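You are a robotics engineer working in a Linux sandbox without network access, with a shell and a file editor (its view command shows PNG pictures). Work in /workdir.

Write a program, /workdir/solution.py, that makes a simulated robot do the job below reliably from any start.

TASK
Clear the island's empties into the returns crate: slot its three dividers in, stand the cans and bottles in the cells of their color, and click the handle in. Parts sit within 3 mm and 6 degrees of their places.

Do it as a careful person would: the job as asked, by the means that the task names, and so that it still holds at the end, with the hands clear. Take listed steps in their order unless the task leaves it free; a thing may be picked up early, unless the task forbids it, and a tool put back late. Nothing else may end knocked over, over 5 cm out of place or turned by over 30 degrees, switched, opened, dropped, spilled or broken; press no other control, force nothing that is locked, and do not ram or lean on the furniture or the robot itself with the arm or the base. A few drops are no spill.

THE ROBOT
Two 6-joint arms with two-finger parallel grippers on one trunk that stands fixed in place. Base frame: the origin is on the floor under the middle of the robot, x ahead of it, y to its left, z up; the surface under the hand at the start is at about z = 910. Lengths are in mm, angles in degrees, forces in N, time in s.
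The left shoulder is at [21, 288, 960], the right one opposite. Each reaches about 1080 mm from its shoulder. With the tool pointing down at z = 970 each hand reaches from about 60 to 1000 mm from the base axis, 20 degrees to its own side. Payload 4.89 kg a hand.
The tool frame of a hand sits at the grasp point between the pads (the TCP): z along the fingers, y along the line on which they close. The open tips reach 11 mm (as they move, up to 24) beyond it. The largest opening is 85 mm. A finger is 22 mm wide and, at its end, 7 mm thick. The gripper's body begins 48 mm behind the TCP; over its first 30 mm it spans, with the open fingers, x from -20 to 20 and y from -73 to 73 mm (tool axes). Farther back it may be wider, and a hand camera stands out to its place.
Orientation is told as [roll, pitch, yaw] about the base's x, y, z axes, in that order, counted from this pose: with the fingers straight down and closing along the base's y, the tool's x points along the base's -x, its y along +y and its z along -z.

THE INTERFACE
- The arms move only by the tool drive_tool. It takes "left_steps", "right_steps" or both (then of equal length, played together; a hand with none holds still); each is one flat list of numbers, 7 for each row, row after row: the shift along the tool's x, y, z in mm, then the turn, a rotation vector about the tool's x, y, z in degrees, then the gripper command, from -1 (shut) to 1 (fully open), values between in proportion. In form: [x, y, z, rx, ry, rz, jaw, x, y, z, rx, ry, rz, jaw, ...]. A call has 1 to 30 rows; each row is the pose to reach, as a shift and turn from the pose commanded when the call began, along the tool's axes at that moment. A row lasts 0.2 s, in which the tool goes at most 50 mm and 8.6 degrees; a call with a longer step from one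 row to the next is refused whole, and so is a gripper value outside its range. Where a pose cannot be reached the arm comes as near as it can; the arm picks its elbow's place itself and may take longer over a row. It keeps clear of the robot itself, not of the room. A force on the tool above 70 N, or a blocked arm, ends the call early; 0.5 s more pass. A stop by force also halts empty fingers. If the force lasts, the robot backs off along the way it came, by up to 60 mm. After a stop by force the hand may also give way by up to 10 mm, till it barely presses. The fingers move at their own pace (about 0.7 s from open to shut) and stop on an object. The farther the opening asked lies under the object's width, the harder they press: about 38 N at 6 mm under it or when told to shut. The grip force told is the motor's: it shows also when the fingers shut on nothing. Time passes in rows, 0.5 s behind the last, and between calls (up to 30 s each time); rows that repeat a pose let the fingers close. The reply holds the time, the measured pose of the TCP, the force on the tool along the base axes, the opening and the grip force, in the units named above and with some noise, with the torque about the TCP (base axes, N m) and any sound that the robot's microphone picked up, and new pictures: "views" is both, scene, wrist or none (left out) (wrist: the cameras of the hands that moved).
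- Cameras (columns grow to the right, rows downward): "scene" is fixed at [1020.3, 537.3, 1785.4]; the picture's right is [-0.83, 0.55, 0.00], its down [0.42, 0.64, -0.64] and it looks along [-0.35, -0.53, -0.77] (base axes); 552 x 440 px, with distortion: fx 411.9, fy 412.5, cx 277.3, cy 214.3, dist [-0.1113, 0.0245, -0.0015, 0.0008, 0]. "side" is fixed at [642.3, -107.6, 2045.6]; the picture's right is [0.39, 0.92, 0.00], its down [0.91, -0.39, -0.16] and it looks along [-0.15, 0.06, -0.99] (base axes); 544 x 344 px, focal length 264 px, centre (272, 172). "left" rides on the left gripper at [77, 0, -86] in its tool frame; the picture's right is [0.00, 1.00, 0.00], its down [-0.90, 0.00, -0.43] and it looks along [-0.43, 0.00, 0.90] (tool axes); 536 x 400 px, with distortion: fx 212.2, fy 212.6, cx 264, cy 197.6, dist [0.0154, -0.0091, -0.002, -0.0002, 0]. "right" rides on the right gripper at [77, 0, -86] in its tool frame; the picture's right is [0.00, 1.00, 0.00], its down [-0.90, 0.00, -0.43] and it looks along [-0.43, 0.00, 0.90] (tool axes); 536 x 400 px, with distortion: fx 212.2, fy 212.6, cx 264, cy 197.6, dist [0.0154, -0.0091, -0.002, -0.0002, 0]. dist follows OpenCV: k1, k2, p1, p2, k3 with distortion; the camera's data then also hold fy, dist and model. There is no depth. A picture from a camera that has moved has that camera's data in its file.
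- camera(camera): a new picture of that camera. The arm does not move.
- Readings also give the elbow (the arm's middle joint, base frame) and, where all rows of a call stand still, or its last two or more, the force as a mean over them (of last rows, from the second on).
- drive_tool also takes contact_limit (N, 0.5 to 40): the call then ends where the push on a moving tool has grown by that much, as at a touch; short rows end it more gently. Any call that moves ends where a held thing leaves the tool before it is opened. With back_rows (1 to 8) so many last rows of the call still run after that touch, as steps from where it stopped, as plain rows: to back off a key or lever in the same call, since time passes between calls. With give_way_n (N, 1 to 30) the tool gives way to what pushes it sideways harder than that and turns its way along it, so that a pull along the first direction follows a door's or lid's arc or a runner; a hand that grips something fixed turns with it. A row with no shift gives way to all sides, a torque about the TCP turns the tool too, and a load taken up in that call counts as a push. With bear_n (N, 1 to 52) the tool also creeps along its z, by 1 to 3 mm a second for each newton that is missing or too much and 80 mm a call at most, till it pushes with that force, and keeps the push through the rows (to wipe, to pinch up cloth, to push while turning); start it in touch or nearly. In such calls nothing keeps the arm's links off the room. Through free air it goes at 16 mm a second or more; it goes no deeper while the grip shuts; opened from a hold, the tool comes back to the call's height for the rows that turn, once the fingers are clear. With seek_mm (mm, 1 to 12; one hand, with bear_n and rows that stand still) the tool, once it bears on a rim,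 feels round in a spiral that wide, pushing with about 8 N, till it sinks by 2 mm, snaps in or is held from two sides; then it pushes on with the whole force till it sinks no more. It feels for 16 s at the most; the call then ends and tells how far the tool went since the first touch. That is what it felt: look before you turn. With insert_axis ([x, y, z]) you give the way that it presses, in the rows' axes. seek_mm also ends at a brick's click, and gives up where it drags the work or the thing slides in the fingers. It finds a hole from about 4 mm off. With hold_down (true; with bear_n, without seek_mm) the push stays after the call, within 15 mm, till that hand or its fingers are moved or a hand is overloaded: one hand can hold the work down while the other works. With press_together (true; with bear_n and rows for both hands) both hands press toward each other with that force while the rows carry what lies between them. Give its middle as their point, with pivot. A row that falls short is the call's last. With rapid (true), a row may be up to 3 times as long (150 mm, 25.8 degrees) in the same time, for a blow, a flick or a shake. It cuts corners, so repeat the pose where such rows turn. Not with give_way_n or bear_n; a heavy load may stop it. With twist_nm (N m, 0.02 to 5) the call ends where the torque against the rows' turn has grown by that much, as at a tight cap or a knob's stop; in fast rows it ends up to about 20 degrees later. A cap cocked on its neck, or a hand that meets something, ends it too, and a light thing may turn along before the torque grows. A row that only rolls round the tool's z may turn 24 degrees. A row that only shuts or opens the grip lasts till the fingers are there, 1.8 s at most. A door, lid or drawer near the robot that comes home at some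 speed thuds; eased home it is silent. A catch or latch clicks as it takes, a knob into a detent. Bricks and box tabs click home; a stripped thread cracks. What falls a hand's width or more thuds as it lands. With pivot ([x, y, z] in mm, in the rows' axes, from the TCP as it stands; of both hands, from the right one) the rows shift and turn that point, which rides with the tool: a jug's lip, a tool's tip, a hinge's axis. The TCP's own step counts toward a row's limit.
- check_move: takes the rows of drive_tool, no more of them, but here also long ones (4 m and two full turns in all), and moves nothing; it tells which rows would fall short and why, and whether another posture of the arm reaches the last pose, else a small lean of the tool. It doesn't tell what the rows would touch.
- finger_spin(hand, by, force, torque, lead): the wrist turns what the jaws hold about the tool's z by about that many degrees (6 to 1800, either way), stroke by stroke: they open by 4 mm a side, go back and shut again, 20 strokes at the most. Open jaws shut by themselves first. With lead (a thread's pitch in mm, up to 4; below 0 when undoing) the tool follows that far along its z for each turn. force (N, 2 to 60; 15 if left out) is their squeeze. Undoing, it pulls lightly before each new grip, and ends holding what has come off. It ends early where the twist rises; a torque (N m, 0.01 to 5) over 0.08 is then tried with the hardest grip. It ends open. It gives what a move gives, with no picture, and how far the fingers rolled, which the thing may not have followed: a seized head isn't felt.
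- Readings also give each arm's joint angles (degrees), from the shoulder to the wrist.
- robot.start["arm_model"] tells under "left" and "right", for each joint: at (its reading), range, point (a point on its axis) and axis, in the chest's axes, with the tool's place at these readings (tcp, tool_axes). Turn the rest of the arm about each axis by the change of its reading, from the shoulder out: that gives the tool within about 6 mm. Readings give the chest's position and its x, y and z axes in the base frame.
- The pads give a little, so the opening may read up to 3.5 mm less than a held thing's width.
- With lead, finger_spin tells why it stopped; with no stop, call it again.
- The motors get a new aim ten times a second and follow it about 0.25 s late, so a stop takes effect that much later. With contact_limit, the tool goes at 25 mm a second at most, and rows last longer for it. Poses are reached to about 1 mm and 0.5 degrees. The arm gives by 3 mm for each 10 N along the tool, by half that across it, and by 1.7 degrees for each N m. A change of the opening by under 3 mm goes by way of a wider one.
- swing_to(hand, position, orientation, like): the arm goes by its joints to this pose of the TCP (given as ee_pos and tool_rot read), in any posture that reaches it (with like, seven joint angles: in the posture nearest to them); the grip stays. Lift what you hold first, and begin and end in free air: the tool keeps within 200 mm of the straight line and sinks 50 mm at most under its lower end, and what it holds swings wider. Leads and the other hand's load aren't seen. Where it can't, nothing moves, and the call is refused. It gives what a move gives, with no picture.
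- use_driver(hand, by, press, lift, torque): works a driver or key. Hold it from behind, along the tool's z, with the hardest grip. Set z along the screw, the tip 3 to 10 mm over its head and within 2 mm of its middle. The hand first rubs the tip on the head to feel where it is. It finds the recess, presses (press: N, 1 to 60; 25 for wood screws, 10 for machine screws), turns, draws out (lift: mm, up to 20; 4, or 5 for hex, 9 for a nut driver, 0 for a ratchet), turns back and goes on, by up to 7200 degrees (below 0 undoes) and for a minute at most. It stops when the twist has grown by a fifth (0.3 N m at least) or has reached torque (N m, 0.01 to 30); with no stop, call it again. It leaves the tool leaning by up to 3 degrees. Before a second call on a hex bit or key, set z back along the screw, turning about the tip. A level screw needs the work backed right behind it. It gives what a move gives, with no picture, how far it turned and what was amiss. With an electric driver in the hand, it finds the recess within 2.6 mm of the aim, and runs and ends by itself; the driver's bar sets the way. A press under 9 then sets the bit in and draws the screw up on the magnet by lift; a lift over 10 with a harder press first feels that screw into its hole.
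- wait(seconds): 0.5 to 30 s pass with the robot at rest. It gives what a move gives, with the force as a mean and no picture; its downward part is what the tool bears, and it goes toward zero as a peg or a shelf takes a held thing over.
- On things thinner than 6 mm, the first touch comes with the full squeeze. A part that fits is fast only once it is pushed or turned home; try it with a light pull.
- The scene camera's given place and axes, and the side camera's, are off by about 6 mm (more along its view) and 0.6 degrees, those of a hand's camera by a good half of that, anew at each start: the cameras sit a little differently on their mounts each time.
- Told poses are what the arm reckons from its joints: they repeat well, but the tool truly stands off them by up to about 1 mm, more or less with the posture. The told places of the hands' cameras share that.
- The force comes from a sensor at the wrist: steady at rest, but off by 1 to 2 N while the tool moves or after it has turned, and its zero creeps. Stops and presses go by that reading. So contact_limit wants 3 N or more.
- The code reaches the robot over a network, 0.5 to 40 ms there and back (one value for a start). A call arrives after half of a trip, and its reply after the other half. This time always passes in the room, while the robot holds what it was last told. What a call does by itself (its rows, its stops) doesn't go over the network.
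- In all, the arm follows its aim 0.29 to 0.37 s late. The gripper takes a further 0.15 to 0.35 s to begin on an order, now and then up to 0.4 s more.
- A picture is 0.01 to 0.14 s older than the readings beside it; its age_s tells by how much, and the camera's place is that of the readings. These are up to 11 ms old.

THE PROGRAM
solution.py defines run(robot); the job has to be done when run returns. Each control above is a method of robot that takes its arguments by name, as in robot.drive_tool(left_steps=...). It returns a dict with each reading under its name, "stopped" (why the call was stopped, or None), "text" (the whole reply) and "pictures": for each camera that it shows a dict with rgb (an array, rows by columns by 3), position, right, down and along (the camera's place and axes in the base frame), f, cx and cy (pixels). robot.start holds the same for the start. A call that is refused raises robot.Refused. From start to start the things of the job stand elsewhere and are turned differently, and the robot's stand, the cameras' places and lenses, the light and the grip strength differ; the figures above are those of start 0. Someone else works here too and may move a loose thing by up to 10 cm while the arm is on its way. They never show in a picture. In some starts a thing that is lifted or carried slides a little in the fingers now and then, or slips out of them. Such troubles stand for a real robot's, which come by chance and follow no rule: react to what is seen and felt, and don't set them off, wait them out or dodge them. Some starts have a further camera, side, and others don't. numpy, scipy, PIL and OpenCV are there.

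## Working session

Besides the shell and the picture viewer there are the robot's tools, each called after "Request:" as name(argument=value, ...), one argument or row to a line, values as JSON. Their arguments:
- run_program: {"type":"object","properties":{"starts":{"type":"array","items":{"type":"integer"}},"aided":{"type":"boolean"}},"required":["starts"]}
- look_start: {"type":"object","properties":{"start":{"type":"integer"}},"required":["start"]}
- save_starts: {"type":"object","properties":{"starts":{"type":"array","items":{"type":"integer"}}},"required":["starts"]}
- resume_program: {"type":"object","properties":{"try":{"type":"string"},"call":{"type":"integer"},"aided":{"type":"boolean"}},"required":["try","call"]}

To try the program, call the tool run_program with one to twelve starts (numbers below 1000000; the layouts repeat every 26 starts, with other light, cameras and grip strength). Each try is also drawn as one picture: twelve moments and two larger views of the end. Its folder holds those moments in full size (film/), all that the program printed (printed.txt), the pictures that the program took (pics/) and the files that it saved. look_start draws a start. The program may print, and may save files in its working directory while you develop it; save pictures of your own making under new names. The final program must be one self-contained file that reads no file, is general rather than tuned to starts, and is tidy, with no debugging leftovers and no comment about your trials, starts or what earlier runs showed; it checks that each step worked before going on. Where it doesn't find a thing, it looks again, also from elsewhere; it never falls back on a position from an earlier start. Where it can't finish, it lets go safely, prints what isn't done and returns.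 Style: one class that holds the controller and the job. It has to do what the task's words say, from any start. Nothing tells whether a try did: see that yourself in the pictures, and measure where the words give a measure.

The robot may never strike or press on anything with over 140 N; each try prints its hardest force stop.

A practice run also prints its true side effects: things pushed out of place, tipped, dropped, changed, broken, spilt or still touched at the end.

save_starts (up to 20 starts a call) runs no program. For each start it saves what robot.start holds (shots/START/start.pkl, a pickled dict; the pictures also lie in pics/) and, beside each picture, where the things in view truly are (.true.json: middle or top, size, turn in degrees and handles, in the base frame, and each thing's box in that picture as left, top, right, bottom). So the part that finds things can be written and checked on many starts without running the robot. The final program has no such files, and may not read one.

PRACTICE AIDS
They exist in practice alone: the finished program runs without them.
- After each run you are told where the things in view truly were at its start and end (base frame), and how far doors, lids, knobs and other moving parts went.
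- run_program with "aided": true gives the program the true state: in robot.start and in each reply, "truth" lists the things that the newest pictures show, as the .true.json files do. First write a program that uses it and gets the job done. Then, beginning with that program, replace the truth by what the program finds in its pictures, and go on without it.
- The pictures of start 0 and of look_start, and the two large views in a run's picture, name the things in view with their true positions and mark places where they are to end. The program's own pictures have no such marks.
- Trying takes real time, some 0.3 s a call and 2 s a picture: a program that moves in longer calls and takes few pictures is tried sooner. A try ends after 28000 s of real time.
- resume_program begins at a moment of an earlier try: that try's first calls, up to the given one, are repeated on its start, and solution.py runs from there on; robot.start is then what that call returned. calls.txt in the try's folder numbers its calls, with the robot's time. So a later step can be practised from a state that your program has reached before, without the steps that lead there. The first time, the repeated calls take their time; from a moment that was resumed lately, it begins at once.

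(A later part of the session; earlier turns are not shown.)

```bash
cd /workdir && cat src/a_geom.py
```

```text
"""Packs the returns crate: dividers in, cans and bottles into their cells, handle clicked in.

Lengths are in mm, angles in degrees, forces in N. A pose is a 4 x 4 matrix in the base frame.
"""
import heapq
from collections import Counter
from functools import partial
from itertools import combinations, cycle, product, takewhile
from types import SimpleNamespace as Record

import cv2
import numpy as np
from scipy import ndimage
from scipy.spatial.distance import cdist
from scipy.spatial.transform import Rotation

# ------------------------------------------------------------------------------------ poses

UP = np.array([0.0, 0.0, 1.0])
DOWN = np.diag([-1.0, 1.0, -1.0, 1.0])


def pose(place=(0, 0, 0), turn=(0, 0, 0)):
    """The pose with this place and this rotation vector."""
    result = np.eye(4)
    result[:3, :3] = cv2.Rodrigues(np.radians(np.array(turn, float)))[0]
    result[:3, 3] = place
    return result


def yawed(angle, place=(0, 0, 0)):
    return pose(place, (0, 0, angle))


def shifted(frame, shift):
    result = frame.copy()
    result[:3, 3] += shift
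    return result


def inverse(frame):
    return np.linalg.inv(frame)


def apply(frame, points):
    return np.asarray(points, float) @ frame[:3, :3].T + frame[:3, 3]


def turn_of(frame):
    return Rotation.from_matrix(frame[:3, :3]).as_rotvec(degrees=True)


def yaw_of(frame):
    return np.degrees(np.arctan2(frame[1, 0], frame[0, 0]))


def lean_of(frame):
    return np.degrees(np.arccos(np.clip(frame[2, 2], -1, 1)))


def norm(vectors):
    return np.sqrt(np.einsum("...i,...i", vectors, vectors))


def unit(vectors):
    return vectors / np.maximum(norm(vectors), 1e-9)[..., None]


def wrap(angle, period=360):
    return (angle + period / 2) % period - period / 2


def apart(first, second):
    """The distance and the angle between two poses."""
    change = inverse(first) @ second
    return norm(change[:3, 3]), norm(turn_of(change))


def line(first, last, step=20.0, step_angle=6.0):
    """Evenly spaced poses behind `first`, up to `last`."""
    change = inverse(first) @ last
    shift, turn = change[:3, 3], turn_of(change)
    count = int(max(1, np.ceil(norm(shift) / step), np.ceil(norm(turn) / step_angle)))
    return [first @ pose(shift * k / count, turn * k / count) for k in range(1, count + 1)]


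def chain(poses, step=20.0):
    """The poses with straight lines between them."""
    return [poses[0]] + [p for a, b in zip(poses, poses[1:]) for p in line(a, b, step)]


# ----------------------------------------------------------------------------------- things

TABLE = 910.0
FLOOR, RIM, POST = 9.0, 54.0, 217.0      # heights in the crate
PITCH = 79.0                             # from cell to cell
COLUMN = {"red": -PITCH, "green": 0.0, "bottle": PITCH}
ROUND = tuple(COLUMN)
CANS = ("red", "green")
DIVIDERS = ("long", "short")
SLIM = (*DIVIDERS, "handle")
LOOSE = (*ROUND, "handle")                # what can be set down anywhere
HALF_LENGTH = {"long": 115.0, "short": 75.5, "handle": 132.0}
FOOT = {"crate": 0.0, "block": 0.0, "long": 31.0, "short": 31.0, "handle": 9.0,
        "red": 61.0, "green": 61.0, "bottle": 100.0}


def box(centre, half):
    return Record(shape="box", centre=np.array(centre, float), half=np.array(half, float))


def drum(radius, low, high, middle=(0, 0)):
    return Record(shape="drum", centre=np.array([*middle, (low + high) / 2]),
                  half=np.array([radius, radius, (high - low) / 2]))


def relief(heights):
    """A solid that rises to these heights on a grid of 10 mm."""
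    empty = np.arange(0, 400, 10) >= heights[..., None]
    return Record(shape="relief", centre=np.zeros(3), half=10.0 * np.array(empty.shape),
                  distances=ndimage.distance_transform_edt(empty, 10) - 7)


def lathe(*rings):
    """Points on rings, each given by radius and height."""
    return np.array([(r * np.cos(a), r * np.sin(a), z) for r, z in rings
                     for a in np.radians(np.arange(0, 360, 10))])


SOLIDS = {
    "crate": [box((0, 0, 4), (124, 84.5, 4))]
    + [box((0, s * 80.5, 27), (124, 4, 27)) for s in (-1, 1)]
    + [box((s * 120, 0, 27), (4, 84.5, 27)) for s in (-1, 1)]
    + [box((s * 120, 0, 135.5), (4, 18, 81.5)) for s in (-1, 1)],
    "island": [box((465, 1500, -450.5), (465, 1500, 450))],
    "block": [box((0, 0, 4), (75, 66.5, 4))]
    + [box((x, y, 18), (10, 8, 10)) for x in (-50, 50) for y in (46, 11, -24)],
    "long": [box((0, 0, 0), (115, 2.5, 31))],
    "short": [box((0, 0, 0), (75.5, 2.5, 31))],
    "handle": [box((0, 0, 0), (125.5, 5.5, 8.5))]
    + [box((s * 128.6, 0, 0), (3.1, 10.5, 8.5)) for s in (-1, 1)],
    "red": [drum(33, -61, 49), drum(28, 49, 61)],
    "green": [drum(33, -61, 49), drum(28, 49, 61)],
    "bottle": [drum(32, -100, 58), drum(25, 58, 76), drum(15.5, 76, 104)],
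}


def make_thing(kind, frame, solids=None):
    return Record(kind=kind, pose=frame, solids=solids or SOLIDS[kind], views=[],
                  seat=None, fallen=False, seatings=0)


def without(things, *left_out):
    return [t for t in things if not any(t is other for other in left_out)]


def solid_distance(solid, points):
    """Signed distance of points, given in the thing's frame, from one of its solids."""
    if solid.shape == "relief":
        return ndimage.map_coordinates(solid.distances, points.T / 10, order=1, mode="nearest").T
    over = np.abs(points - solid.centre)
    if solid.shape == "drum":
        over = np.stack([norm(over[..., :2]), over[..., 2]], -1) - solid.half[1:]
    else:
        over = over - solid.half
    return norm(np.maximum(over, 0)) + np.minimum(over.max(-1), 0)


def clearances(centres, radii, things, cap=60.0):
    """How far each sphere stays from the nearest thing, up to `cap`."""
    points, sizes = centres.reshape(-1, 3), np.broadcast_to(radii, centres.shape[:-1]).ravel()
    result = np.full(len(points), cap)
    low = np.flatnonzero(points[:, 2] - sizes < TABLE + 260 + cap)
    x, y, size = points[low, 0], points[low, 1], sizes[low]
    for thing in things:
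        reach = max(norm(np.abs(s.centre) + s.half) for s in thing.solids) + cap
        near = low[np.hypot(x - thing.pose[0, 3], y - thing.pose[1, 3]) < reach + size]
        if len(near):
            local = (points[near] - thing.pose[:3, 3]) @ thing.pose[:3, :3]
            distance = np.min([solid_distance(s, local) for s in thing.solids], 0)
            result[near] = np.minimum(result[near], distance - sizes[near])
    return result.reshape(centres.shape[:-1])


def passage(solid, eye, points, grow):
    """How much of each line of sight runs through a solid; all is in the thing's frame."""
    if solid.shape == "relief":
        return (solid_distance(solid, np.linspace(points, eye, 25)) < -5).sum(0)
    origin, rays, half = eye - solid.centre, points - eye + 1e-9, solid.half + grow
    ends = np.sort([(-half - origin) / rays, (half - origin) / rays], 0)
    if solid.shape == "drum":
        square = np.square(rays[:, :2]).sum(1)
        middle = -(rays * origin)[:, :2].sum(1) / square
        spread = middle ** 2 - (norm(origin[..., :2]) ** 2 - half[0] ** 2) / square
        ends[:, :, 0] = middle + np.sqrt(np.maximum(spread, 0)) * [[-1], [1]]
    return np.maximum(ends[1].min(1).clip(0, 1) - ends[0].max(1).clip(0, 1), 0) * norm(rays)


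def hidden(eye, points, things, grow=0.0):
    """Which points the things, grown by so much, hide from the eye."""
    result = np.zeros(len(points), bool)
    for thing in things:
        into = inverse(thing.pose)
        for solid in thing.solids:
            result |= passage(solid, apply(into, eye), apply(into, points), grow) > 0.3
    return result


def skin(solid, spacing=16.0):
    """Points along the edges of a box or all round a drum."""
    axes = [np.linspace(-h, h, int(2 * h / spacing) + 2) for h in solid.half]
    if solid.shape == "drum":
        return solid.centre + lathe(*[(solid.half[0], z) for z in axes[2]])[::3]
    grid = np.array(list(product(*axes)))
    return solid.centre + grid[(np.abs(grid) > solid.half - 1e-6).sum(1) >= 2]


SKIN = {kind: np.concatenate([skin(solid) for solid in SOLIDS[kind]])
        for kind in SOLIDS if kind != "island"}

# ------------------------------------------------------------------------------------- arms

HANDS = ("left", "right")
OTHER = {"left": "right", "right": "left"}
SIDE = {"left": 1.0, "right": -1.0}
SHOULDER = {hand: np.array([60.0, 420.0 * SIDE[hand], 960.0]) for hand in HANDS}
UPPER_ARM, FOREARM, WRIST_ASIDE, WRIST_AHEAD, TOOL_LENGTH = 425.0, 392.0, 134.0, 100.0, 242.0
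OPEN = 85.0
ARM_RADII = np.r_[np.repeat([72, 72, 74, 78, 78, 62, 60, 59, 58, 57, 55, 52], 2), [46] * 4, 0]
PARK = {hand: pose((310, 300 * SIDE[hand], 1380)) @ DOWN for hand in HANDS}


def tip_of(gap):
    """How far the finger tips reach beyond the TCP at this opening."""
    return np.sqrt(57.15 ** 2 - (gap / 2 - 5) ** 2) - 32.7


def hand_spheres(gap):
    """Spheres (x, y, z, radius) in the tool frame: of the fingers, and of the rest of the hand."""
    y, tip = gap / 2, tip_of(gap)
    finger = [(8, y + 3.5, tip - 3.3, 3.5), (6, y + 6, tip - 11, 6), (6, y + 6, tip - 21, 6),
              (6, y + 6, tip - 31, 6), (6, y + 9, tip - 45, 9), (5, y + 21, tip - 47, 9)]
    knuckle, hinge = np.array([y + 21, tip - 47]), np.array([52 + gap / 8, -62 - gap * gap / 360])
    finger += [(4, *(knuckle + (hinge - knuckle) * k / 3), 10) for k in (1, 2, 3)]
    finger += [(11, y / 2 + 10, tip / 2 - 63, 9)]
    fingers = np.concatenate([np.array(finger) * (a, b, 1, 1) for a in (-1, 1) for b in (-1, 1)])
    body = [(0, 14, -65, 21), (0, -14, -65, 21), (0, 28, -88, 24), (0, -28, -88, 24),
            (0, 0, -108, 38), (0, 0, -130, 41), (0, 0, -155, 45), (0, 0, -185, 46),
            (0, 0, -215, 46), (83, 10, -100, 22), (83, -10, -100, 22), (55, 0, -116, 22),
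            (18, 0, -102, 22), (-42, 0, -170, 10)]
    body += [(-46, side, z, 17) for side in (-6, 6) for z in (-94, -112)]
    return fingers, np.array(body, float)


def arm_posture(hand, poses):
    """For tool poses: the slack to the arm's limits, and sphere centres along its links."""
    side, along = SIDE[hand], poses[:, :3, 2]
    wrist = poses[:, :3, 3] - TOOL_LENGTH * along - SHOULDER[hand]
    radial = norm(wrist[:, :2])
    heading = (np.arctan2(wrist[:, 1], wrist[:, 0])
               + side * np.arcsin(WRIST_ASIDE / np.maximum(radial, WRIST_ASIDE)))
    ahead = np.stack([np.cos(heading), np.sin(heading), 0 * heading], 1)
    across = np.cross(UP, ahead)
    link = np.cross(along, across)
    bend = np.degrees(np.arcsin(np.minimum(norm(link), 1)))
    link = unit(link)
    end = wrist - WRIST_AHEAD * link + side * WRIST_ASIDE * across
    span = norm(end)
    opening = (UPPER_ARM ** 2 + span ** 2 - FOREARM ** 2) / (2 * UPPER_ARM * span)
    rise = np.arctan2(end[:, 2], (end * ahead).sum(1)) + np.arccos(np.clip(opening, -1, 1))
    elbow = UPPER_ARM * (np.cos(rise)[:, None] * ahead + np.sin(rise)[:, None] * UP)
    roll = np.degrees(np.arccos(np.clip(-(poses[:, :3, 0] * link).sum(1), -1, 1)))
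    inward = -side * across
    centres = [elbow * k + inward * d for k in (0.3, 0.48, 0.65, 0.83, 1) for d in (120, 165)]
    centres += [elbow + (end - elbow) * k / 6 + inward * d for k in range(7) for d in (-25, 15)]
    centres += [end + inward * 70, wrist - 105 * link, wrist - 50 * link, wrist - 10 * along]
    centres += [47 * ahead + 235 * inward - 60 * UP]  # the shoulder's corner, below the island's top
    slack = np.stack([812 - span, 3 * (171 - roll),
                      np.min([span - 200, radial - 190, 3 * (bend - 18)], 0)], 1)
    return slack, np.stack(centres, 1) + SHOULDER[hand]


def robot_spheres(hand, tool, gap):
    """All spheres (x, y, z, radius) of one arm with its hand."""
    spheres = np.concatenate(hand_spheres(gap)) + (0, 0, 0, 4)
    spheres[:, :3] = apply(tool, spheres[:, :3])
    return np.concatenate([spheres, np.c_[arm_posture(hand, tool[None])[1][0], ARM_RADII]])


PARKED = {hand: robot_spheres(hand, PARK[hand], OPEN)[::2] for hand in HANDS}


def margins(hand, poses, gap, things, load=None, other_arm=None):
    """For each pose, the room left at the joints and around arm, hand, fingers and load."""
    poses = np.asarray(poses)
    slack, arm = arm_posture(hand, poses)
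    if slack.min() < 0:
        return slack
    groups = [(arm, ARM_RADII + 6)]
    fingers, body = hand_spheres(gap)
    for spheres in [body + (0, 0, 0, 3), fingers] + ([] if load is None else [load]):
        centres = spheres[:, :3] @ poses[:, :3, :3].transpose(0, 2, 1) + poses[:, None, :3, 3]
        groups.append((centres, spheres[:, 3]))
    centres = np.concatenate([c for c, _ in groups], 1)
    radii = np.concatenate([r for _, r in groups])
    starts = np.cumsum([0] + [len(r) for _, r in groups[:-1]])
    room = np.minimum.reduceat(clearances(centres, radii, things), starts, 1)
    if other_arm is None:
        other_arm = PARKED[OTHER[hand]]
    some = np.r_[:starts[2], starts[2]:len(radii):5]
    own = np.r_[starts[1]:starts[2], starts[2]:len(radii):5]
    upper = np.concatenate([arm[:, :10:2], (arm[:, :1] - 0.3 * arm[:, 8:9]) / 0.7], 1)
    to_other = cdist(centres[:, some].reshape(-1, 3), other_arm[:, :3]) - other_arm[:, 3]
    to_other = to_other.reshape(len(poses), len(some), -1)
    to_own = norm(centres[:, own, None] - upper[:, None]) - ARM_RADII[0]
    to_robot = np.minimum((to_other.min(2) - radii[some]).min(1) - 30,
                          (to_own.min(2) - radii[own]).min(1) - 10)
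    return np.c_[slack, to_robot, room]


def tightness(room):
    """A cost for each row of margins: nothing when all is roomy, infinite on a touch."""
    cost = (100 / (np.clip(room, 0, 50) + 3) - 100 / 53).sum(-1)
    return np.where(room.min(-1) < 0, np.inf, cost)


def to_state(hand, tool):
    """A tool pose as place, yaw (as the wrist has to wind to it) and lean."""
    x, y, z, w = Rotation.from_matrix((tool @ DOWN)[:3, :3]).as_quat()
    wrist = tool[:3, 3] - TOOL_LENGTH * tool[:3, 2] - SHOULDER[hand]
    heading = np.degrees(np.arctan2(wrist[1], wrist[0])
                         + SIDE[hand] * np.arcsin(min(1, WRIST_ASIDE / norm(wrist[:2]))))
    link = np.cross(tool[:3, 2], yawed(heading)[:3, 1])
    roll = np.degrees(np.arctan2(-link @ tool[:3, 1], -link @ tool[:3, 0]))
    yaw = heading + roll + wrap(2 * np.degrees(np.arctan2(z, w)) - heading - roll)
    return np.r_[tool[:3, 3], yaw, turn_of(yawed(-yaw) @ tool @ DOWN)[:2]]


def from_state(state):
    return yawed(state[3], state[:3]) @ pose(turn=(state[4], state[5], 0)) @ DOWN


def state_line(first, last, step):
    change = last - first
    count = int(max(1, np.ceil(norm(change[:3]) / step),
                    np.ceil((abs(change[3]) + norm(change[4:])) / (step / 4.5))))
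    return [from_state(first + change * k / count) for k in range(1, count + 1)]


def waypoints(hand, first, last):
    """States above both ends of a route and drawn back toward the shoulder."""
    states = []
    for own, far in ((first, last), (last, first)):
        back = unit((SHOULDER[hand] - own[:3]) * (1, 1, 0))
        aside = np.cross(UP, back)
        for rise, pull, slide in ((35, 0, 0), (80, 0, 0), (140, 0, 0), (210, 0, 0), (280, 0, 0),
                                  (20, 70, 0), (70, 50, 0), (140, 100, 0), (220, 170, 0),
                                  (160, 280, 0), (290, 330, 0), (30, 30, 90), (30, 30, -90),
                                  (90, 110, 180), (90, 110, -180), (160, -120, 0)):
            place = own[:3] + rise * UP + pull * back + slide * aside
            states.append(np.r_[place, own[3:]])
            if rise >= 140:
                states += [np.r_[place, far[3:]], np.r_[place, (own[3] + far[3]) / 2, 0, 0]]
    return states


def scattered(first, last, count):
    """Random states around both ends of a route, for ways out of a tight corner."""
    random = np.random.default_rng(count)
    spread = random.uniform(0.2, 1.5, (count, 1)) * (90, 90, 70, 35, 16, 16)
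    steps = random.normal((0, 0, 0.8, 0, 0, 0), 1, (count, 6)) * spread
    return [*(first + steps), *(last + steps)]


def search_route(states, room_at, escape):
    """The cheapest free way from the first state to the second by any others, or None."""
    ends = [room_at([from_state(state)]) for state in states[:2]]

    def length(a, b):
        change = states[a] - states[b]
        return norm(change[:3]) + 1.5 * abs(change[3]) + 3 * norm(change[4:])

    def price(a, b):
        poses = np.array(state_line(states[a], states[b], 12.0))
        room = room_at(poses)
        for end, own in enumerate(ends):  # near an end, it may be as tight as it is there
            if end in (a, b) and own.min() < 1:
                close = norm(poses[:, :3, 3] - states[end][:3]) < (60 if end else escape)
                count = min(room.shape[1], own.shape[1])
                room[close, :count] += np.maximum(1 - own[0, :count], 0)
        return length(a, b) + 25 + 4 * tightness(room).sum()

    def rest(node):
        return (node != 1) * (2 * length(node, 1) + arrival)

    arrival = 16 * tightness(np.maximum(ends[1], 1)).sum()
    parent, queue = {}, [(0.0, True, 0.0, 0, 0)]
    while queue and 1 not in parent:
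        _, priced, cost, node, before = heapq.heappop(queue)
        if node in parent:
            continue
        if not priced:
            cost += price(before, node)
            if np.isfinite(cost):
                heapq.heappush(queue, (cost + rest(node), True, cost, node, before))
            continue
        parent[node] = before
        for after in set(range(len(states))) - set(parent):
            guess = cost + 1.3 * length(node, after) + 25 + rest(after)
            heapq.heappush(queue, (guess, False, cost, after, node))
    if 1 not in parent:
        return None
    poses, node = [], 1
    while node:
        poses = state_line(states[parent[node]], states[node], 34.0) + poses
        node = parent[node]
        poses = [from_state(states[node])] * bool(node) + poses
    return poses


def find_route(hand, start, goal, gap, things, load=None, other_arm=None):
    """A free way between two tool poses as a list of poses, or None."""
    def room_at(poses):
        return margins(hand, poses, gap, things, load, other_arm) - 3

    if margins(hand, [goal], gap, things, None, other_arm).min() < -3:
        return None
    states = [to_state(hand, start), to_state(hand, goal)]
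    for more, escape in ((waypoints(hand, *states), 60), (scattered(*states, 80), 60),
                         (scattered(*states, 200), 60), ([], 350)):
        states += [state for state in more if room_at([from_state(state)]).min() > 2]
        if route := search_route(states, room_at, escape):
            return route
    return None
```

```bash
cd /workdir && cat src/b_plan.py
```

```text
# ------------------------------------------------------------------------- grips and seats

HALF_BACK, APPROACH, FAR_BACK = (pose((0, 0, -back)) for back in (25, 50, 120))
LIFT = 34.0
MEETING = np.array([460.0, 0.0, 1290.0])  # where one hand shows or passes a thing to the other
EYE = np.array([77.0, 0.0, -86.0])       # the hand's camera in the tool frame
SIGHT = unit(np.array([-0.11, 0.0, 1.0]))  # the middle of its view past the fingers
SET_DOWN = [[pose((0, 0, 35)), np.eye(4)]]


def cheapest(options):
    return sorted((o for o in options if o and np.isfinite(o.cost)), key=lambda o: o.cost)


def best_of(options):
    return next(iter(cheapest(options)), None)


def grip_at(point, back, tilt, width, opening, cost=0.0, cant=0, roll=0):
    """A way to hold a thing: the tool tilts about the jaws' line, `back` behind a point on it.

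    A grip that also cants sideways reaches farther, but only serves to move the thing nearer.
    One that rolls a quarter turn round the thing's length takes it where it lies on its side.
    """
    tool = pose(turn=(roll, 0, 0)) @ pose(point, (0, -tilt, 0)) @ pose((0, 0, back)) @ DOWN
    play = (6, 4, 0, 20, 0, 10) if roll else (12, 0, 24, 0, 14, 0)  # how the thing can slide in it
    return Record(pose=tool, width=width, opening=opening, cant=cant, play=play,
                  cost=cost + (tilt / 20) ** 2 + max(tilt, 0) / 15)


def grips(kind):
    """The ways to hold a thing of this kind, the best first."""
    if kind in DIVIDERS:
        places = (0, -20, 20, -62, 62) if kind == "long" else (-30, 30, -42, 42, -52, 52)
        found = [grip_at((x, 0, 17.5), 8, tilt, 5, 24, abs(x) / 8 + 10 * (abs(x) > 50))
                 for x in places for tilt in range(-40, 31, 10)]
    elif kind == "handle":
        found = [grip_at((x, 0, abs(tilt) / 5.5 - 2.5), 20, tilt, 12, 34, abs(x) / 5)
                 for x in (0, -40, 40) for tilt in range(-50, 41, 10)]
        found += [grip_at((x, 0, abs(tilt) / 5.5 - 2.5), 20 + abs(cant) / 3.5, tilt, 12, 26,
                          8 + abs(x) / 30 + cant ** 2 / 6, cant) for x in (0, -105, 105)
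                  for tilt in range(-40, 41, 20) for cant in (-12, -7, -2, 2, 7, 12)]
    elif kind == "crate":
        found = [grip_at((x, y, 38), 10, tilt, 8, 44, abs(x) / 20)
                 for x in (0, -79, 79) for y in (-80.5, 80.5) for tilt in range(-60, 61, 15)]
    elif kind == "bottle":
        found = [grip_at((0, 0, 98), 8, tilt, 30, 60) for tilt in range(-75, 76, 15)]
    else:
        found = [grip_at((0, 0, 37), 0, tilt, 65, OPEN) for tilt in range(-75, 76, 15)]
    return cheapest(found)


def side_grips(kind):
    """The ways to take a slim thing that lies on its side, by its upper and lower edge."""
    width, back = (18, 17.5) if kind == "handle" else (62, 16)
    places = (-20, 20, -45, 45, 0) if kind == "short" else (-65, 65, 0, -95, 95)
    return cheapest(grip_at((x, 0, abs(tilt) / 5.5), back - abs(cant) * width / 115, tilt, width,
                            width + 12, number + abs(cant) / 2, cant, roll)
                    for number, x in enumerate(places) for tilt in range(-30, 31, 15)
                    for cant in (0, -8, 8) for roll in (-90, 90))


def turns_of(kind):
    """The turns about its own z that leave a thing's shape as it is."""
    return np.array([yawed(a) for a in range(0, 360, 15 if kind in ROUND else 180)])


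def seats(kind):
    """Where things of this kind belong, in the crate's frame."""
    if kind in ROUND:
        return [pose((COLUMN[kind], s * PITCH / 2, FLOOR + FOOT[kind])) for s in (-1, 1)]
    if kind == "short":
        return [yawed(90, (s * PITCH / 2, 0, FLOOR + FOOT[kind])) for s in (-1, 1)]
    return [pose((0, 0, FLOOR + FOOT[kind] if kind == "long" else POST - 11))]


def open_goals(kind, frame, things):
    """The seats for this kind that are still empty, in a crate that stands at this pose."""
    filled = [thing.seat for thing in things if thing.kind == kind]
    return [Record(pose=frame @ seat, seat=number)
            for number, seat in enumerate(seats(kind)) if number not in filled]


def entries(kind):
    """Ways into the seat, each as poses of the thing relative to it.

    A slim thing only just fits lengthwise. So one end goes in first and nudges the crate, and then
    the other swings in: between the posts, past the rim or, for the handle, outside its post.
    """
    def swung(end, shift, turn):
        pivot = np.array([HALF_LENGTH[kind] * end, 0, -21 * (kind == "short")])
        return pose(pivot + shift, turn) @ pose(-pivot)

    if kind in ROUND:
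        return [[pose((0, 0, 80)), np.eye(4)]]
    if kind == "long":
        steps = ((-10, 47, 60, 24), (-3.5, 12, 60, 11), (1.5, 12, 60, 10), (3.5, 11, 60, 6.5),
                 (2.7, 0, 60, 0), (2.7, 0, 0, 0))
        return [[swung(1, (x, y * s, z), (0, 0, angle * s)) for x, y, z, angle in steps] for s in (-1, 1)]
    if kind == "short":
        steps = ((-3.5, 75, 10), (-3.5, 39, 10), (3, 38, 10), (3, 36, 0), (2, 0, 0))
    else:
        steps = ((4.5, 36, 6), (4.5, 14, 6), (-2.5, 14, 6), (-3.5, 13, 0), (-2, 0, 0))
    return [[swung(s, (x * s, 0, z), (0, angle * s, 0)) for x, z, angle in steps] for s in (-1, 1)]


def sidesteps(kind):
    """Small offsets from the goal, to try one after the other while the thing catches on an edge."""
    offsets = list(product((-4, 4), (-4, 4) if kind in ROUND else (0,)))
    return [pose((x, y, 0)) for x, y in [(0, 0)] * 3 + offsets]


def misplacement(thing, frame):
    """How far the thing, or the worse of its ends, is from sitting at this pose."""
    reach = HALF_LENGTH.get(thing.kind, 0)
    ends = apply(inverse(frame) @ thing.pose, [(-reach, 0, 0), (reach, 0, 0)])
    return norm(np.abs(ends) - (reach, 0, 0)).max()


def load_spheres(kind, in_hand):
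    """Spheres all over a held thing, in the tool frame, with room for it to slide down."""
    points = apply(in_hand, SKIN[kind] - 7 * UP * (SKIN[kind][:, 2:] < 0))
    return np.c_[points, np.full(len(points), 7.0)]


def way_costs(hand, ways, gap, things, other_arm=None):
    """A cost for each way, a row of tool poses: the tighter the higher, infinite if it can't be."""
    ways = np.array(ways)
    slack = arm_posture(hand, ways.reshape(-1, 4, 4))[0].reshape(len(ways), -1)
    able = (slack.min(1) >= 0) & (ways[:, :, 2, 2].max(1) < -0.2)
    costs = np.full(len(ways), np.inf)
    if able.any():
        room = margins(hand, ways[able].reshape(-1, 4, 4), gap, things, None, other_arm)
        costs[able] = tightness(room.reshape(able.sum(), ways.shape[1], -1).min(1))
    return costs


def over_crate(places, things):
    """Which of the places are within the crate's outline."""
    crate = next(t for t in things if t.kind == "crate")
    return (np.abs(apply(inverse(crate.pose), places))[..., :2] < SOLIDS["crate"][0].half[:2]).all(-1)


def pick_options(hand, thing, grip, things):
    """Ways to take the thing with this grip, the cheapest first."""
    turns = turns_of(thing.kind) @ pose(turn=(grip.cant, 0, 0))
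    lift = LIFT * UP * (2 if thing.kind != "crate" and over_crate(thing.pose[:3, 3], things) else 1)
    ways = [[tool @ APPROACH, tool @ HALF_BACK, tool, shifted(tool, lift)]
            for tool in thing.pose @ turns @ grip.pose]
    costs = way_costs(hand, ways, grip.opening, without(things, thing))
    return cheapest(Record(cost=c, turn=t, tools=w, lift=lift) for c, t, w in zip(costs, turns, ways))


def place_options(hand, kind, grip, goal, ways, things):
    """Ways to bring a thing to the goal with this grip, the cheapest first."""
    options, turns = [], turns_of(kind)
    for way in ways:
        tools = goal.pose @ np.array(chain(way, 27.0)) @ turns[:, None] @ grip.pose
        tools = np.concatenate([tools, tools[:, -1:] @ [HALF_BACK, APPROACH]], 1)
        costs = way_costs(hand, tools, grip.width + 12, things)
        options += [Record(cost=c, way=way @ t, tools=w) for c, t, w in zip(costs, turns, tools)]
    return cheapest(options)


def plan_carry(thing, goal, things):
    """The best way for one hand to carry the thing to the goal, or None."""
    plans, others = [], without(things, thing)
    ways = SET_DOWN if goal.seat is None else entries(thing.kind)
    for grip, hand in product(grips(thing.kind), HANDS):
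        if len(plans) > 1 and grip.cost > min(plan.cost for plan in plans):
            break
        if grip.cant and goal.seat is not None:
            continue
        picks = pick_options(hand, thing, grip, things)
        places = picks and place_options(hand, thing.kind, grip, goal, ways, others)
        plans += [Record(cost=grip.cost + pick.cost + place.cost, hand=hand, thing=thing, grip=grip,
                         pick=pick, place=place, goal=goal, onward=None)
                  for pick in picks[:1] for place in places[:1]]
    for plan in cheapest(plans)[:4]:
        hand, grip, load = plan.hand, plan.grip, load_spheres(thing.kind, inverse(plan.grip.pose))
        if (find_route(hand, plan.pick.tools[0], PARK[hand], grip.opening, things) and
                find_route(hand, plan.pick.tools[-1], plan.place.tools[0], grip.width, others, load)):
            return plan
    return None


def onward_grips(hand, thing, goal, things):
    """The grips with which this hand can seat the thing, each with the cost of that."""
    found, others = [grip for grip in grips(thing.kind) if not grip.cant], without(things, thing)
    for grip in found:
        place = best_of(place_options(hand, thing.kind, grip, goal, entries(thing.kind), others))
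        grip.cost += place.cost if place else np.inf
    return cheapest(found)


def plan_meeting(giver, in_hand, onward, things):
    """Where a hand best holds out a thing for the other to take with one of the grips, or None."""
    meetings, taker = [], OTHER[giver]
    for heading, lean in product(range(0, 360, 15), ((-45, 0), (45, 0), (0, -25), (0, 0), (0, 25))):
        frame = yawed(heading, MEETING) @ pose(turn=(*lean, 0))
        tool = frame @ inverse(in_hand)
        cost = way_costs(giver, [[tool, tool @ FAR_BACK]], OPEN, things)[0]
        if np.isfinite(cost) and SIDE[taker] * tool[1, 2] > 0.4:
            choices = [(grip, turn, frame @ turn @ grip.pose) for grip in onward
                       for turn in (np.eye(4), yawed(180))]
            costs = way_costs(taker, [[target @ FAR_BACK] for *_, target in choices], OPEN, things,
                              robot_spheres(giver, tool, OPEN))
            costs += way_costs(taker, [[target] for *_, target in choices], OPEN, things)
            for (grip, turn, target), more in zip(choices, costs):
                own, other = robot_spheres(giver, tool, OPEN), robot_spheres(taker, target, grip.opening)
                room = (cdist(own[:, :3], other[:, :3]) - own[:, 3:] - other[:, 3]).min(keepdims=True)
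                meetings.append(Record(cost=cost + more + grip.cost + 4 * tightness(room - 8)[0],
                                       tool=tool, grip=grip, turn=turn))
    return best_of(meetings)


def plan_handover(thing, goal, things):
    """The best way for one hand to take a slim thing and pass it on to be seated, or None."""
    plans = []
    for hand in HANDS:
        onward = onward_grips(OTHER[hand], thing, goal, things)
        plans += [Record(cost=grip.cost + pick.cost + onward[0].cost, hand=hand, thing=thing,
                         grip=grip, pick=pick, goal=goal, onward=onward)
                  for grip in grips(thing.kind) + side_grips(thing.kind) if onward
                  for pick in pick_options(hand, thing, grip, things)]
    plans = cheapest(plans)[:10]
    for plan in plans:
        meeting = plan_meeting(plan.hand, inverse(plan.grip.pose), plan.onward, things)
        plan.cost += meeting.cost / 2 if meeting else np.inf
    return best_of(plans)


def free_spots(thing, things):
    """Goals on the open island for the thing, the handiest first."""
    island = next(t for t in things if t.kind == "island")
    headings = [0] if thing.kind in ROUND else range(0, 180, 30)
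    frames = np.array([yawed(a, (x, y, TABLE + FOOT[thing.kind])) for a in headings
                       for x in range(330, 931, 30) for y in range(-600, 601, 30)])
    outline = np.array([apply(frame, SKIN[thing.kind][::5]) for frame in frames])
    inland = solid_distance(island.solids[0], apply(inverse(island.pose), outline - 450 * UP))
    room = clearances(outline, 0.0, without(things, thing, island), 90.0).min(1)
    reach = np.min([norm(frames[:, :3, 3] - SHOULDER[hand]) for hand in HANDS], 0)
    cost = np.maximum(reach - 720, 0) / 3 + norm(frames[:, :3, 3] - thing.pose[:3, 3]) / 15 - room
    spots = []
    for k in np.argsort(cost):
        if room[k] > 25 and inland[k].max() < -50 and len(spots) < 14 and all(
                sum(apart(frames[k], spot.pose)) > 85 for spot in spots + [thing]):
            spots.append(Record(pose=frames[k], seat=None))
    return spots


def plan_detour(moved, thing, goal, things):
    """The best way to set `moved` down so that the thing can then go to the goal, or None."""
    home, plans = moved.pose, []
    for spot in free_spots(moved, things):
        plan = plan_carry(moved, spot, things)
        moved.pose = spot.pose
        onward = plan and plan_carry(thing, goal, things)
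        moved.pose = home
        if onward:
            plan.cost = max(plan.cost, onward.cost) + 10
            plans.append(plan)
        if len(plans) == 2:
            break
    return best_of(plans)


def packing_cost(frame, things):
    """The cost of serving the most awkward seat, with the crate standing so.

    A divider can't be set down on the way, so the hand that seats it also has to reach it.
    """
    fixed = [t for t in things if t.kind in ("island", "clutter")] + [make_thing("crate", frame)]
    worst = 0.0
    for kind in (*DIVIDERS, *LOOSE):
        waiting = [t for t in things if t.kind == kind and t.seat is None]
        for goal, thing in zip(open_goals(kind, frame, things), waiting):
            best = np.inf
            for grip, hand in product(grips(kind), HANDS):
                if max(worst, grip.cost) < best and not grip.cant:
                    picks = [Record(cost=0)] if kind in LOOSE else pick_options(hand, thing, grip, fixed)
                    places = picks and place_options(hand, kind, grip, goal, entries(kind), fixed)
                    best = min([best] + [grip.cost + picks[0].cost + place.cost for place in places])
            worst = max(worst, best)
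    return worst


def in_lane(thing, lane):
    """Whether the thing is in the way of a crate that goes through these poses."""
    swept = np.array([apply(frame, SKIN["crate"][::3]) for frame in lane])
    return thing.kind != "island" and thing.seat is None and clearances(swept, 0.0, [thing]).min() < 28


def hinders(thing, drag):
    """Whether the thing is in the way of the crate or of the arm that draws it."""
    room = margins(drag.hand, drag.pick.tools + drag.way, drag.grip.opening, [thing])
    return in_lane(thing, drag.lane) or room[:, -3:].min() < 12


def drag_options(crate, lane, things):
    """Ways to hold the crate by a wall and draw it, with what is seated in it, along the lane."""
    cargo = [crate] + [t for t in things if t.seat is not None]
    before, things = things + [make_thing("crate", crate.pose)], without(things, *cargo)
    after = things + [make_thing(t.kind, lane[-1] @ inverse(crate.pose) @ t.pose) for t in cargo]
    for grip, hand in product(grips("crate"), HANDS):
        for pick in pick_options(hand, crate, grip, before):
            way = [frame @ pick.turn @ grip.pose for frame in lane]
            cost = way_costs(hand, [way], grip.opening, things)[0] + grip.cost + pick.cost
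            cost += way_costs(hand, [[way[-1], way[-1] @ APPROACH]], grip.opening, after)[0]
            yield Record(cost=cost, hand=hand, thing=crate, grip=grip, pick=pick, lane=lane, way=way)


def plan_drag(crate, things):
    """The best way to draw the crate to where all seats are in reach; None if there is no need."""
    present = packing_cost(crate.pose, things)
    if present < 32:
        return None
    loose = [t for t in things if t.kind in LOOSE and t.seat is None]
    fixed, lanes = without(things, crate, *loose), []
    for x, y, angle in product(range(-360, 1, 30), range(-160, 161, 40), range(-40, 41, 20)):
        frames = line(crate.pose, shifted(crate.pose, (x, y, 0)) @ yawed(angle), 40, 10)
        if not any(in_lane(t, frames) for t in fixed):
            reach = np.mean([norm(frames[-1][:3, 3] - SHOULDER[hand]) for hand in HANDS])
            cost = 5 * sum(in_lane(t, frames) for t in loose) + abs(reach - 780) / 5
            lanes.append(Record(frames=frames, cost=cost))
    plans = cheapest(best_of(drag_options(crate, lane.frames, fixed)) for lane in cheapest(lanes)[:30])
    for plan in plans:
        plan.packing = packing_cost(plan.lane[-1], things)
        plan.cost += 2 * plan.packing + 5 * sum(hinders(t, plan) for t in loose)
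    return best_of(plan for plan in plans if plan.packing < present - 8)


def plan_clearing(drag, hindering, things):
    """The best way to set one of the hindering things down clear of the drag, or None."""
    reserved, plans = things + [make_thing("crate", frame) for frame in drag.lane], []
    for thing in hindering:
        spots = [spot for spot in free_spots(thing, reserved)
                 if not hinders(make_thing(thing.kind, spot.pose), drag)]
        plans += [plan_carry(thing, spot, things) for spot in spots[:4]]
    return best_of(plans)


def plan_making_room(thing, things):
    """A way to take the thing's nearest loose neighbour well away from it, or None."""
    zone = make_thing("clutter", pose(thing.pose[:3, 3]), [drum(170, -200, 200)])
    loose = [t for t in without(things, thing) if t.kind in LOOSE and t.seat is None]
    for other in sorted(loose, key=lambda t: apart(t.pose, thing.pose)[0]):
        if clearances(other.pose[None, :3, 3], 0.0, [zone])[0] < 20:
            spots = free_spots(other, things + [zone])[:4]
            if plan := best_of(plan_carry(other, spot, things) for spot in spots):
                return plan
    return None


def sighting(centre, side, slant, yaw, distance):
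    """The tool pose from which the hand's camera looks at a place, from this side and so aslant."""
    return (yawed(side, centre) @ pose(turn=(0, slant, 0)) @ yawed(yaw) @ DOWN
            @ pose(-EYE - distance * SIGHT))


def showing(hand, in_hand):
    """The tool pose in which a hand shows a thing, and those from which the other looks at it."""
    tool = pose(turn=(-20 * SIDE[hand], 0, 0)) @ DOWN
    return (shifted(tool, MEETING - (tool @ in_hand)[:3, 3]),
            [sighting(MEETING, -side * SIDE[hand], 35, 90 * SIDE[hand], 320) for side in (92, 135)])


def view_options(hand, thing, things, distance, lean):
    """Tool poses from which the hand's camera sees the thing, about so far off and so aslant."""
    slants = [(0, 0)] + list(product((15, 30, 45, 60), range(0, 360, 30)))
    choices = list(product(slants, range(0, 360, 30), (0, 60, 140, 260)))
    centre, others = thing.pose[:3, 3], without(things, thing)
    poses = np.array([sighting(centre, side, slant, yaw, distance + more)
                      for (slant, side), yaw, more in choices])
    costs = np.array([abs(slant - lean) / 6 + more / 20 for (slant, _), _, more in choices])
    able = arm_posture(hand, poses)[0].min(1) > 15
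    poses, costs = poses[able], costs[able]
    if not able.any():
        return []
    costs += tightness(margins(hand, poses, OPEN, things) - 15) / 2
    if thing.kind in SLIM:  # its ends and its height show only from the side
        sights = np.abs(unit((inverse(thing.pose) @ poses @ [*EYE, 1])[:, :3]))
        costs += 12 * sights[:, 0] + 20 * np.maximum(0.45 - sights[:, 1], 0)
    points, options = apply(thing.pose, SKIN[thing.kind][::3]), []
    for k in np.argsort(costs)[:200]:
        x, y, z = (apply(inverse(poses[k]), points) - EYE).T
        missed = hidden(apply(poses[k], EYE), points + UP, others)
        missed |= (x > 0.3 * z) | (x < -0.65 * z) | (np.abs(y) > z)
        options.append(Record(cost=costs[k] + 14 * missed.mean(), hand=hand, tool=poses[k]))
    return cheapest(options)
```

```bash
cd /workdir && cat src/c_view.py src/d_fit.py
```

```text
# --------------------------------------------------------------------------------- pictures

STUFFS = ("red", "green", "blue", "wood", "brown", "clear", "top")
GLOSS = {"red": 0.9, "green": 0.9}


def eye_of(view):
    """The camera's pose, with what has been learnt about its mount."""
    return view.told @ view.camera.mount


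def project(view, points):
    """The pixels of points; those behind the camera come out far off the picture."""
    eye = eye_of(view)
    local = (points - eye[:3, 3]) @ eye[:3, :3]
    depth = np.maximum(local[..., 2], 1e-3)
    x, y = np.clip(local[..., 0] / depth, -9, 9), np.clip(local[..., 1] / depth, -9, 9)
    k1, k2, p1, p2, k3 = view.distortion
    square = np.minimum(x * x + y * y, 3.0)
    scale = 1 + square * (k1 + square * (k2 + square * k3)) + 2 * (p1 * y + p2 * x)
    return np.stack([x * scale + p2 * square, y * scale + p1 * square], -1) * view.focal + view.centre


def sample(image, pixels, interpolation=cv2.INTER_LINEAR):
    """The image's values at these pixels, zero outside it."""
    flat = pixels.reshape(-1, 2).astype(np.float32)
    padded = np.resize(flat, (len(flat) // 512 + 1, 512, 2))
    values = cv2.remap(image, padded, None, interpolation).reshape(-1, *image.shape[2:])
    return values[:len(flat)].reshape(pixels.shape[:-1] + image.shape[2:])


def blot(view, shapes):
    """A mask that is 0 over each of these convex clouds of points and 1 elsewhere."""
    mask, eye = np.ones(view.rgb.shape[:2], np.float32), eye_of(view)
    for points in shapes:
        points = points[unit(points - eye[:3, 3]) @ eye[:3, 2] > 0.3]
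        if len(points):
            cv2.fillConvexPoly(mask, cv2.convexHull(project(view, points).round().astype(np.int32)), 0)
    return mask


def robot_mask(view, tools, gaps):
    """1 where the picture shows the room, 0 where it may show the robot."""
    ball = unit(np.array(list(product((-1, 0, 1), repeat=3))))
    mask = blot(view, [sphere[:3] + sphere[3] * ball for hand in HANDS if hand != view.camera.name
                       for sphere in robot_spheres(hand, tools[hand], gaps[hand])])
    if view.camera.name in HANDS:
        own = [*hand_spheres(gaps[view.camera.name])[0],
               *np.linspace((15, -75, -64, 10), (15, 75, -64, 10), 31)]
        fingers = blot(view, [apply(view.tool, s[:3] + (s[3] + 3.5) * ball) for s in own])
        mask *= np.minimum.accumulate(fingers)
    return mask


def edge_image(view, kind):
    """The picture as it best shows the edges of such a thing: a shiny can shows by hue."""
    return view.rgb - GLOSS.get(kind, 0.0) * view.rgb.mean(2, keepdims=True)


def grain_of(image):
    """The direction of the edge at each pixel, as a vector at twice its angle; short if it is faint."""
    x, y = (cv2.Sobel(image, -1, k, 1 - k) / 8 for k in (1, 0))
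    xx, yy, xy = (x * x).sum(2), (y * y).sum(2), (x * y).sum(2)
    return np.dstack([xx - yy, 2 * xy]) / (xx + yy + 2 + 3 * np.median(xx + yy))[..., None]


def make_view(camera, picture, tools, gaps):
    told = pose(picture["position"])
    axes = np.transpose([picture["right"], picture["down"], picture["along"]])
    told[:3, :3] = Rotation.from_matrix(axes).as_matrix()
    view = Record(camera=camera, told=told, tool=tools.get(camera.name),
                  rgb=cv2.GaussianBlur(np.asarray(picture["rgb"], np.float32), (0, 0), 0.8),
                  centre=(picture["cx"] - 0.5, picture["cy"] - 0.5),
                  focal=(picture["f"], picture.get("fy", picture["f"])),
                  distortion=picture.get("dist", np.zeros(5)))
    view.free = robot_mask(view, tools, gaps)
    return view


def island_colour(views):
    """The colour in which one camera shows the island's top: the commonest light one there."""
    points = np.array(list(product(range(340, 1080, 10), range(-330, 500, 10), [TABLE])))
    colours = np.concatenate([sample(v.rgb, project(v, points))[sample(v.free, project(v, points)) == 1]
                              for v in views])
    low, high = np.percentile(colours.sum(1), (50, 85))
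    return np.median(colours[(colours.sum(1) >= low) & (colours.sum(1) <= high)], 0)


def ramp(values, none, full):
    return np.clip((values - none) / (full - none), 0, 1)


def tones_of(view):
    """The picture's colours against that of the island's top, as logarithms."""
    return np.log((view.rgb + 6) / (view.camera.white + 6))


def stuffs(view):
    """How much each pixel looks like each of STUFFS."""
    red, green, blue = tones_of(view).transpose(2, 0, 1)
    light, warm, cool = (red + green + blue) / 3, red - green, blue - green
    grey = ramp(np.hypot(warm, cool), 0.2, 0.1) * ramp(light, -1.1, -0.8)
    tint = cv2.GaussianBlur(cool - warm / 2, (0, 0), 1)
    local_tint = cv2.medianBlur(np.uint8(255 * ramp(tint, -0.25, 0.25)), 71) / 510 - 0.25
    top = np.maximum(grey * ramp(np.abs(tint), 0.1, 0.06), ramp(view.rgb.min(2), 215, 240))
    return np.float32(np.dstack([
        ramp(warm, 0.3, 0.5) * ramp(cool, -0.4, -0.2),
        ramp(warm, 0.02, -0.08) * ramp(cool, -0.15, -0.3),
        ramp(warm, -0.1, -0.25) * ramp(cool, 0.15, 0.3),
        ramp(np.abs(warm - 0.2), 0.2, 0.1) * ramp(np.abs(cool + 0.4), 0.3, 0.2),
        ramp(light, -0.35, -0.6) * ramp(np.abs(warm - 0.2), 0.24, 0.14) * ramp(cool, -0.3, -0.18),
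        grey * ramp(tint - local_tint, 0.015, 0.05) * ramp(light, 0.25, 0.0),
        cv2.morphologyEx(top, cv2.MORPH_OPEN, np.ones((5, 5)))]))


# ------------------------------------------------------------------------ measuring by edges

SURE = 0.33                              # the edge score from which a thing counts as seen
PLAY = {kind: (24, 24, 0, 0, 0, 0) if kind in ROUND else (16, 10, 0, 0, 0, 5) for kind in SKIN}
FALLEN_PLAY = (6, 4, 4, 4, 2, 3)
MOUNT_PLAY = (4, 4, 6, 0.5, 0.5, 0.5)
CAN = [lathe((32.7, -48), (33, 42), (31.5, 50), (27.6, 61.5)), lathe((27.3, 56.5), (27.6, 61.5))]
ROUNDS = {  # convex parts that show by their outline
    "crate": [lathe((23.7, FLOOR)) + (x, s * PITCH / 2, 0) for x in COLUMN.values() for s in (-1, 1)],
    "bottle": [lathe((32, -89), (32, -10), (31.5, 40), (30.5, 53), (27.5, 64)),
               lathe((15.3, 92), (15, 104)), lathe((15, 104))],
    "red": CAN, "green": CAN,
}
NOTCHES = {
    "crate": [box((s * 120, 0, POST - 10), (4, 6.5, 10)) for s in (-1, 1)],
    "long": [box((s * PITCH / 2, 0, 15.5), (3, 2.5, 15.5)) for s in (-1, 1)],
    "short": [box((0, 0, -15.5), (3, 2.5, 15.5))],
}
CORNERS = np.array(list(product((-1, 1), repeat=3)))
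BOX_EDGES = np.array([(a, b) for a, b in combinations(CORNERS, 2) if norm(a - b) == 2])


def outline(points, eye):
    """The outline of a convex cloud of points as the eye sees it, in straight pieces."""
    sights = unit(points - eye)
    flat = sights @ np.linalg.svd(sights, full_matrices=False)[2][1:].T
    rim = points[cv2.convexHull(np.float32(1000 * flat), returnPoints=False).ravel()]
    return np.stack([rim, np.roll(rim, 1, 0)], 1)


def contour(thing, view, things):
    """Short strokes along the thing's edges that the view can show, as pairs of points in its frame."""
    eye = eye_of(view)[:3, 3]
    own_eye = apply(inverse(thing.pose), eye)
    boxes = [] if thing.kind in ROUND else thing.solids + NOTCHES.get(thing.kind, [])
    edges = np.concatenate([solid.centre + solid.half * BOX_EDGES for solid in boxes]
                           + [outline(points, own_eye) for points in ROUNDS.get(thing.kind, [])])
    lengths = view.focal[0] * norm(unit(edges[:, 0] - own_eye) - unit(edges[:, 1] - own_eye))
    strokes = np.array([a + np.outer((k + 0.5, k + 0.6), b - a) / count
                        for (a, b), count in zip(edges, (lengths / 3 + 0.8).astype(int))
                        for k in range(count)])
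    points = apply(thing.pose, strokes[:, 0])
    covered = hidden(eye, points, without(things, thing), 2.5)
    return strokes[~covered & ~hidden(eye, points, [thing] if boxes else [])]


def in_picture(view, strokes):
    """The pixels of strokes and their normals there."""
    pixels = project(view, strokes)
    return pixels[..., 0, :], unit(pixels[..., 1, :] - pixels[..., 0, :])[..., ::-1] * (1, -1)


def nearest_edges(thing, view, strokes, reach):
    """Finds the picture's edge beside each stroke, so many pixels off at the most."""
    pixels, normals = in_picture(view, apply(thing.pose, strokes))
    steps = np.arange(-reach - 1, reach + 1.1, 0.5)
    across = pixels[:, None] + normals[:, None] * steps[:, None]
    clear = sample(view.free, across).min(1) == 1
    along, image = normals[:, None, ::-1] * (1, -1), edge_image(view, thing.kind)
    colours = sum(sample(image, across + k * along, cv2.INTER_CUBIC) for k in (-1.2, 0, 1.2)) / 3
    slopes = norm(colours[:, 2:] - colours[:, :-2])
    before, here, after = slopes[:, :-2], slopes[:, 1:-1], slopes[:, 2:]
    offsets = steps[2:-2] + 0.25 * (after - before) / np.maximum(2 * here - before - after, 1e-6)
    strengths = here / (here + 6) * (here > np.maximum(before, after))
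    best = np.arange(len(strokes)), (strengths * np.exp(-0.5 * (steps[2:-2] / reach) ** 2)).argmax(1)
    offsets = np.clip(offsets[best], -reach, reach)
    return Record(view=view, points=strokes[clear, 0], normals=normals[clear], offsets=offsets[clear],
                  pixels=(pixels + normals * offsets[:, None])[clear], weights=strengths[best][clear])


def refine(thing, views, things, play, cameras=(), reaches=(3, 2, 1.5)):
    """Moves the thing, and the mounts of these cameras, till its edges lie on those in the pictures.

    `play` tells how far it may be off along and about its axes. Gives the share of edges that agree.
    """
    contours = [contour(thing, view, things) for view in views]
    starts = np.array([thing.pose] + [camera.mount for camera in cameras])
    scales = np.array([play] + [MOUNT_PLAY] * len(cameras), float)

    def misses(numbers):
        thing.pose, *mounts = starts @ [pose(row[:3], row[3:]) for row in numbers.reshape(-1, 6) * scales]
        for camera, mount in zip(cameras, mounts):
            camera.mount = mount
        return np.concatenate([((project(m.view, apply(thing.pose, m.points)) - m.pixels)
                                * m.normals).sum(1) for m in matches])

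    numbers, nudges = np.zeros(scales.size), 0.01 * np.eye(scales.size)
    for reach in reaches:
        matches = [nearest_edges(thing, v, c, reach) for v, c in zip(views, contours)]
        weights = np.concatenate([m.weights for m in matches])
        slopes = 100 * (np.array([misses(numbers + nudge) for nudge in nudges]) - misses(numbers))
        for _ in range(5):
            errors = misses(numbers)
            pulls = slopes * weights ** 2 / (1 + (3 * errors / reach) ** 2)
            numbers -= np.linalg.solve(pulls @ slopes.T + np.eye(scales.size), pulls @ errors + numbers)
        errors = misses(numbers)
    return (weights * np.exp(-errors ** 2)).sum() / (len(errors) + 5)


def edge_scores(thing, views, things, frames, blur=0.1, weight=lambda view: 1.0):
    """For each pose of the thing, how well the pictures' edges run along its own; 0 by chance."""
    total, count = 0.0, 20.0
    for view in views:
        strokes = contour(thing, view, things)
        strokes = strokes[::len(strokes) * len(frames) // 150000 + 1]
        turns = frames[:, None, :3, :3].transpose(0, 1, 3, 2)
        pixels, normals = in_picture(view, strokes @ turns + frames[:, None, None, :3, 3])
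        grain = grain_of(edge_image(view, thing.kind)) * view.free[..., None]
        grain = sample(cv2.GaussianBlur(grain, (0, 0), blur), pixels)
        x, y = normals[..., 0], normals[..., 1]
        total += weight(view) * (grain[..., 0] * (x * x - y * y) + grain[..., 1] * 2 * x * y).sum(1)
        count += (3 * weight(view) * sample(view.free, pixels).sum(1) + len(strokes)) / 4
    return total / count


def search(thing, views, things, play):
    """Moves the thing to the best fit within its play along and about its axes; gives the score.

    Few edges tell the place of a slim thing along its length, so that gets a finer second look.
    """
    for steps in ((2, 2, 2, 4, 2, 1.5), (0.5, 99, 99, 99, 99, 99)):
        grid = product(*(step * np.arange(-(p // step), p // step + 1) for p, step in zip(play, steps)))
        frames = thing.pose @ np.array([pose(row[:3], row[3:]) for row in grid])
        thing.pose = frames[edge_scores(thing, views, things, frames).argmax()]
        refine(thing, views, things, np.minimum(play, 3), reaches=(1.5 + steps[0], 2, 1.5))
    return edge_scores(thing, views, things, thing.pose[None])[0]


def track(thing, views, things, play, creep=(2, 2, 0, 0, 0, 1)):
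    """Like search, but the thing keeps close to its pose unless another fits clearly better."""
    rival = make_thing(thing.kind, thing.pose)
    rival_score = search(rival, views, without(things, thing), play)
    score = search(thing, views, things, np.minimum(play, creep))
    if rival_score > max(score + 0.08, SURE):
        thing.pose, score = rival.pose, rival_score
    return score
```

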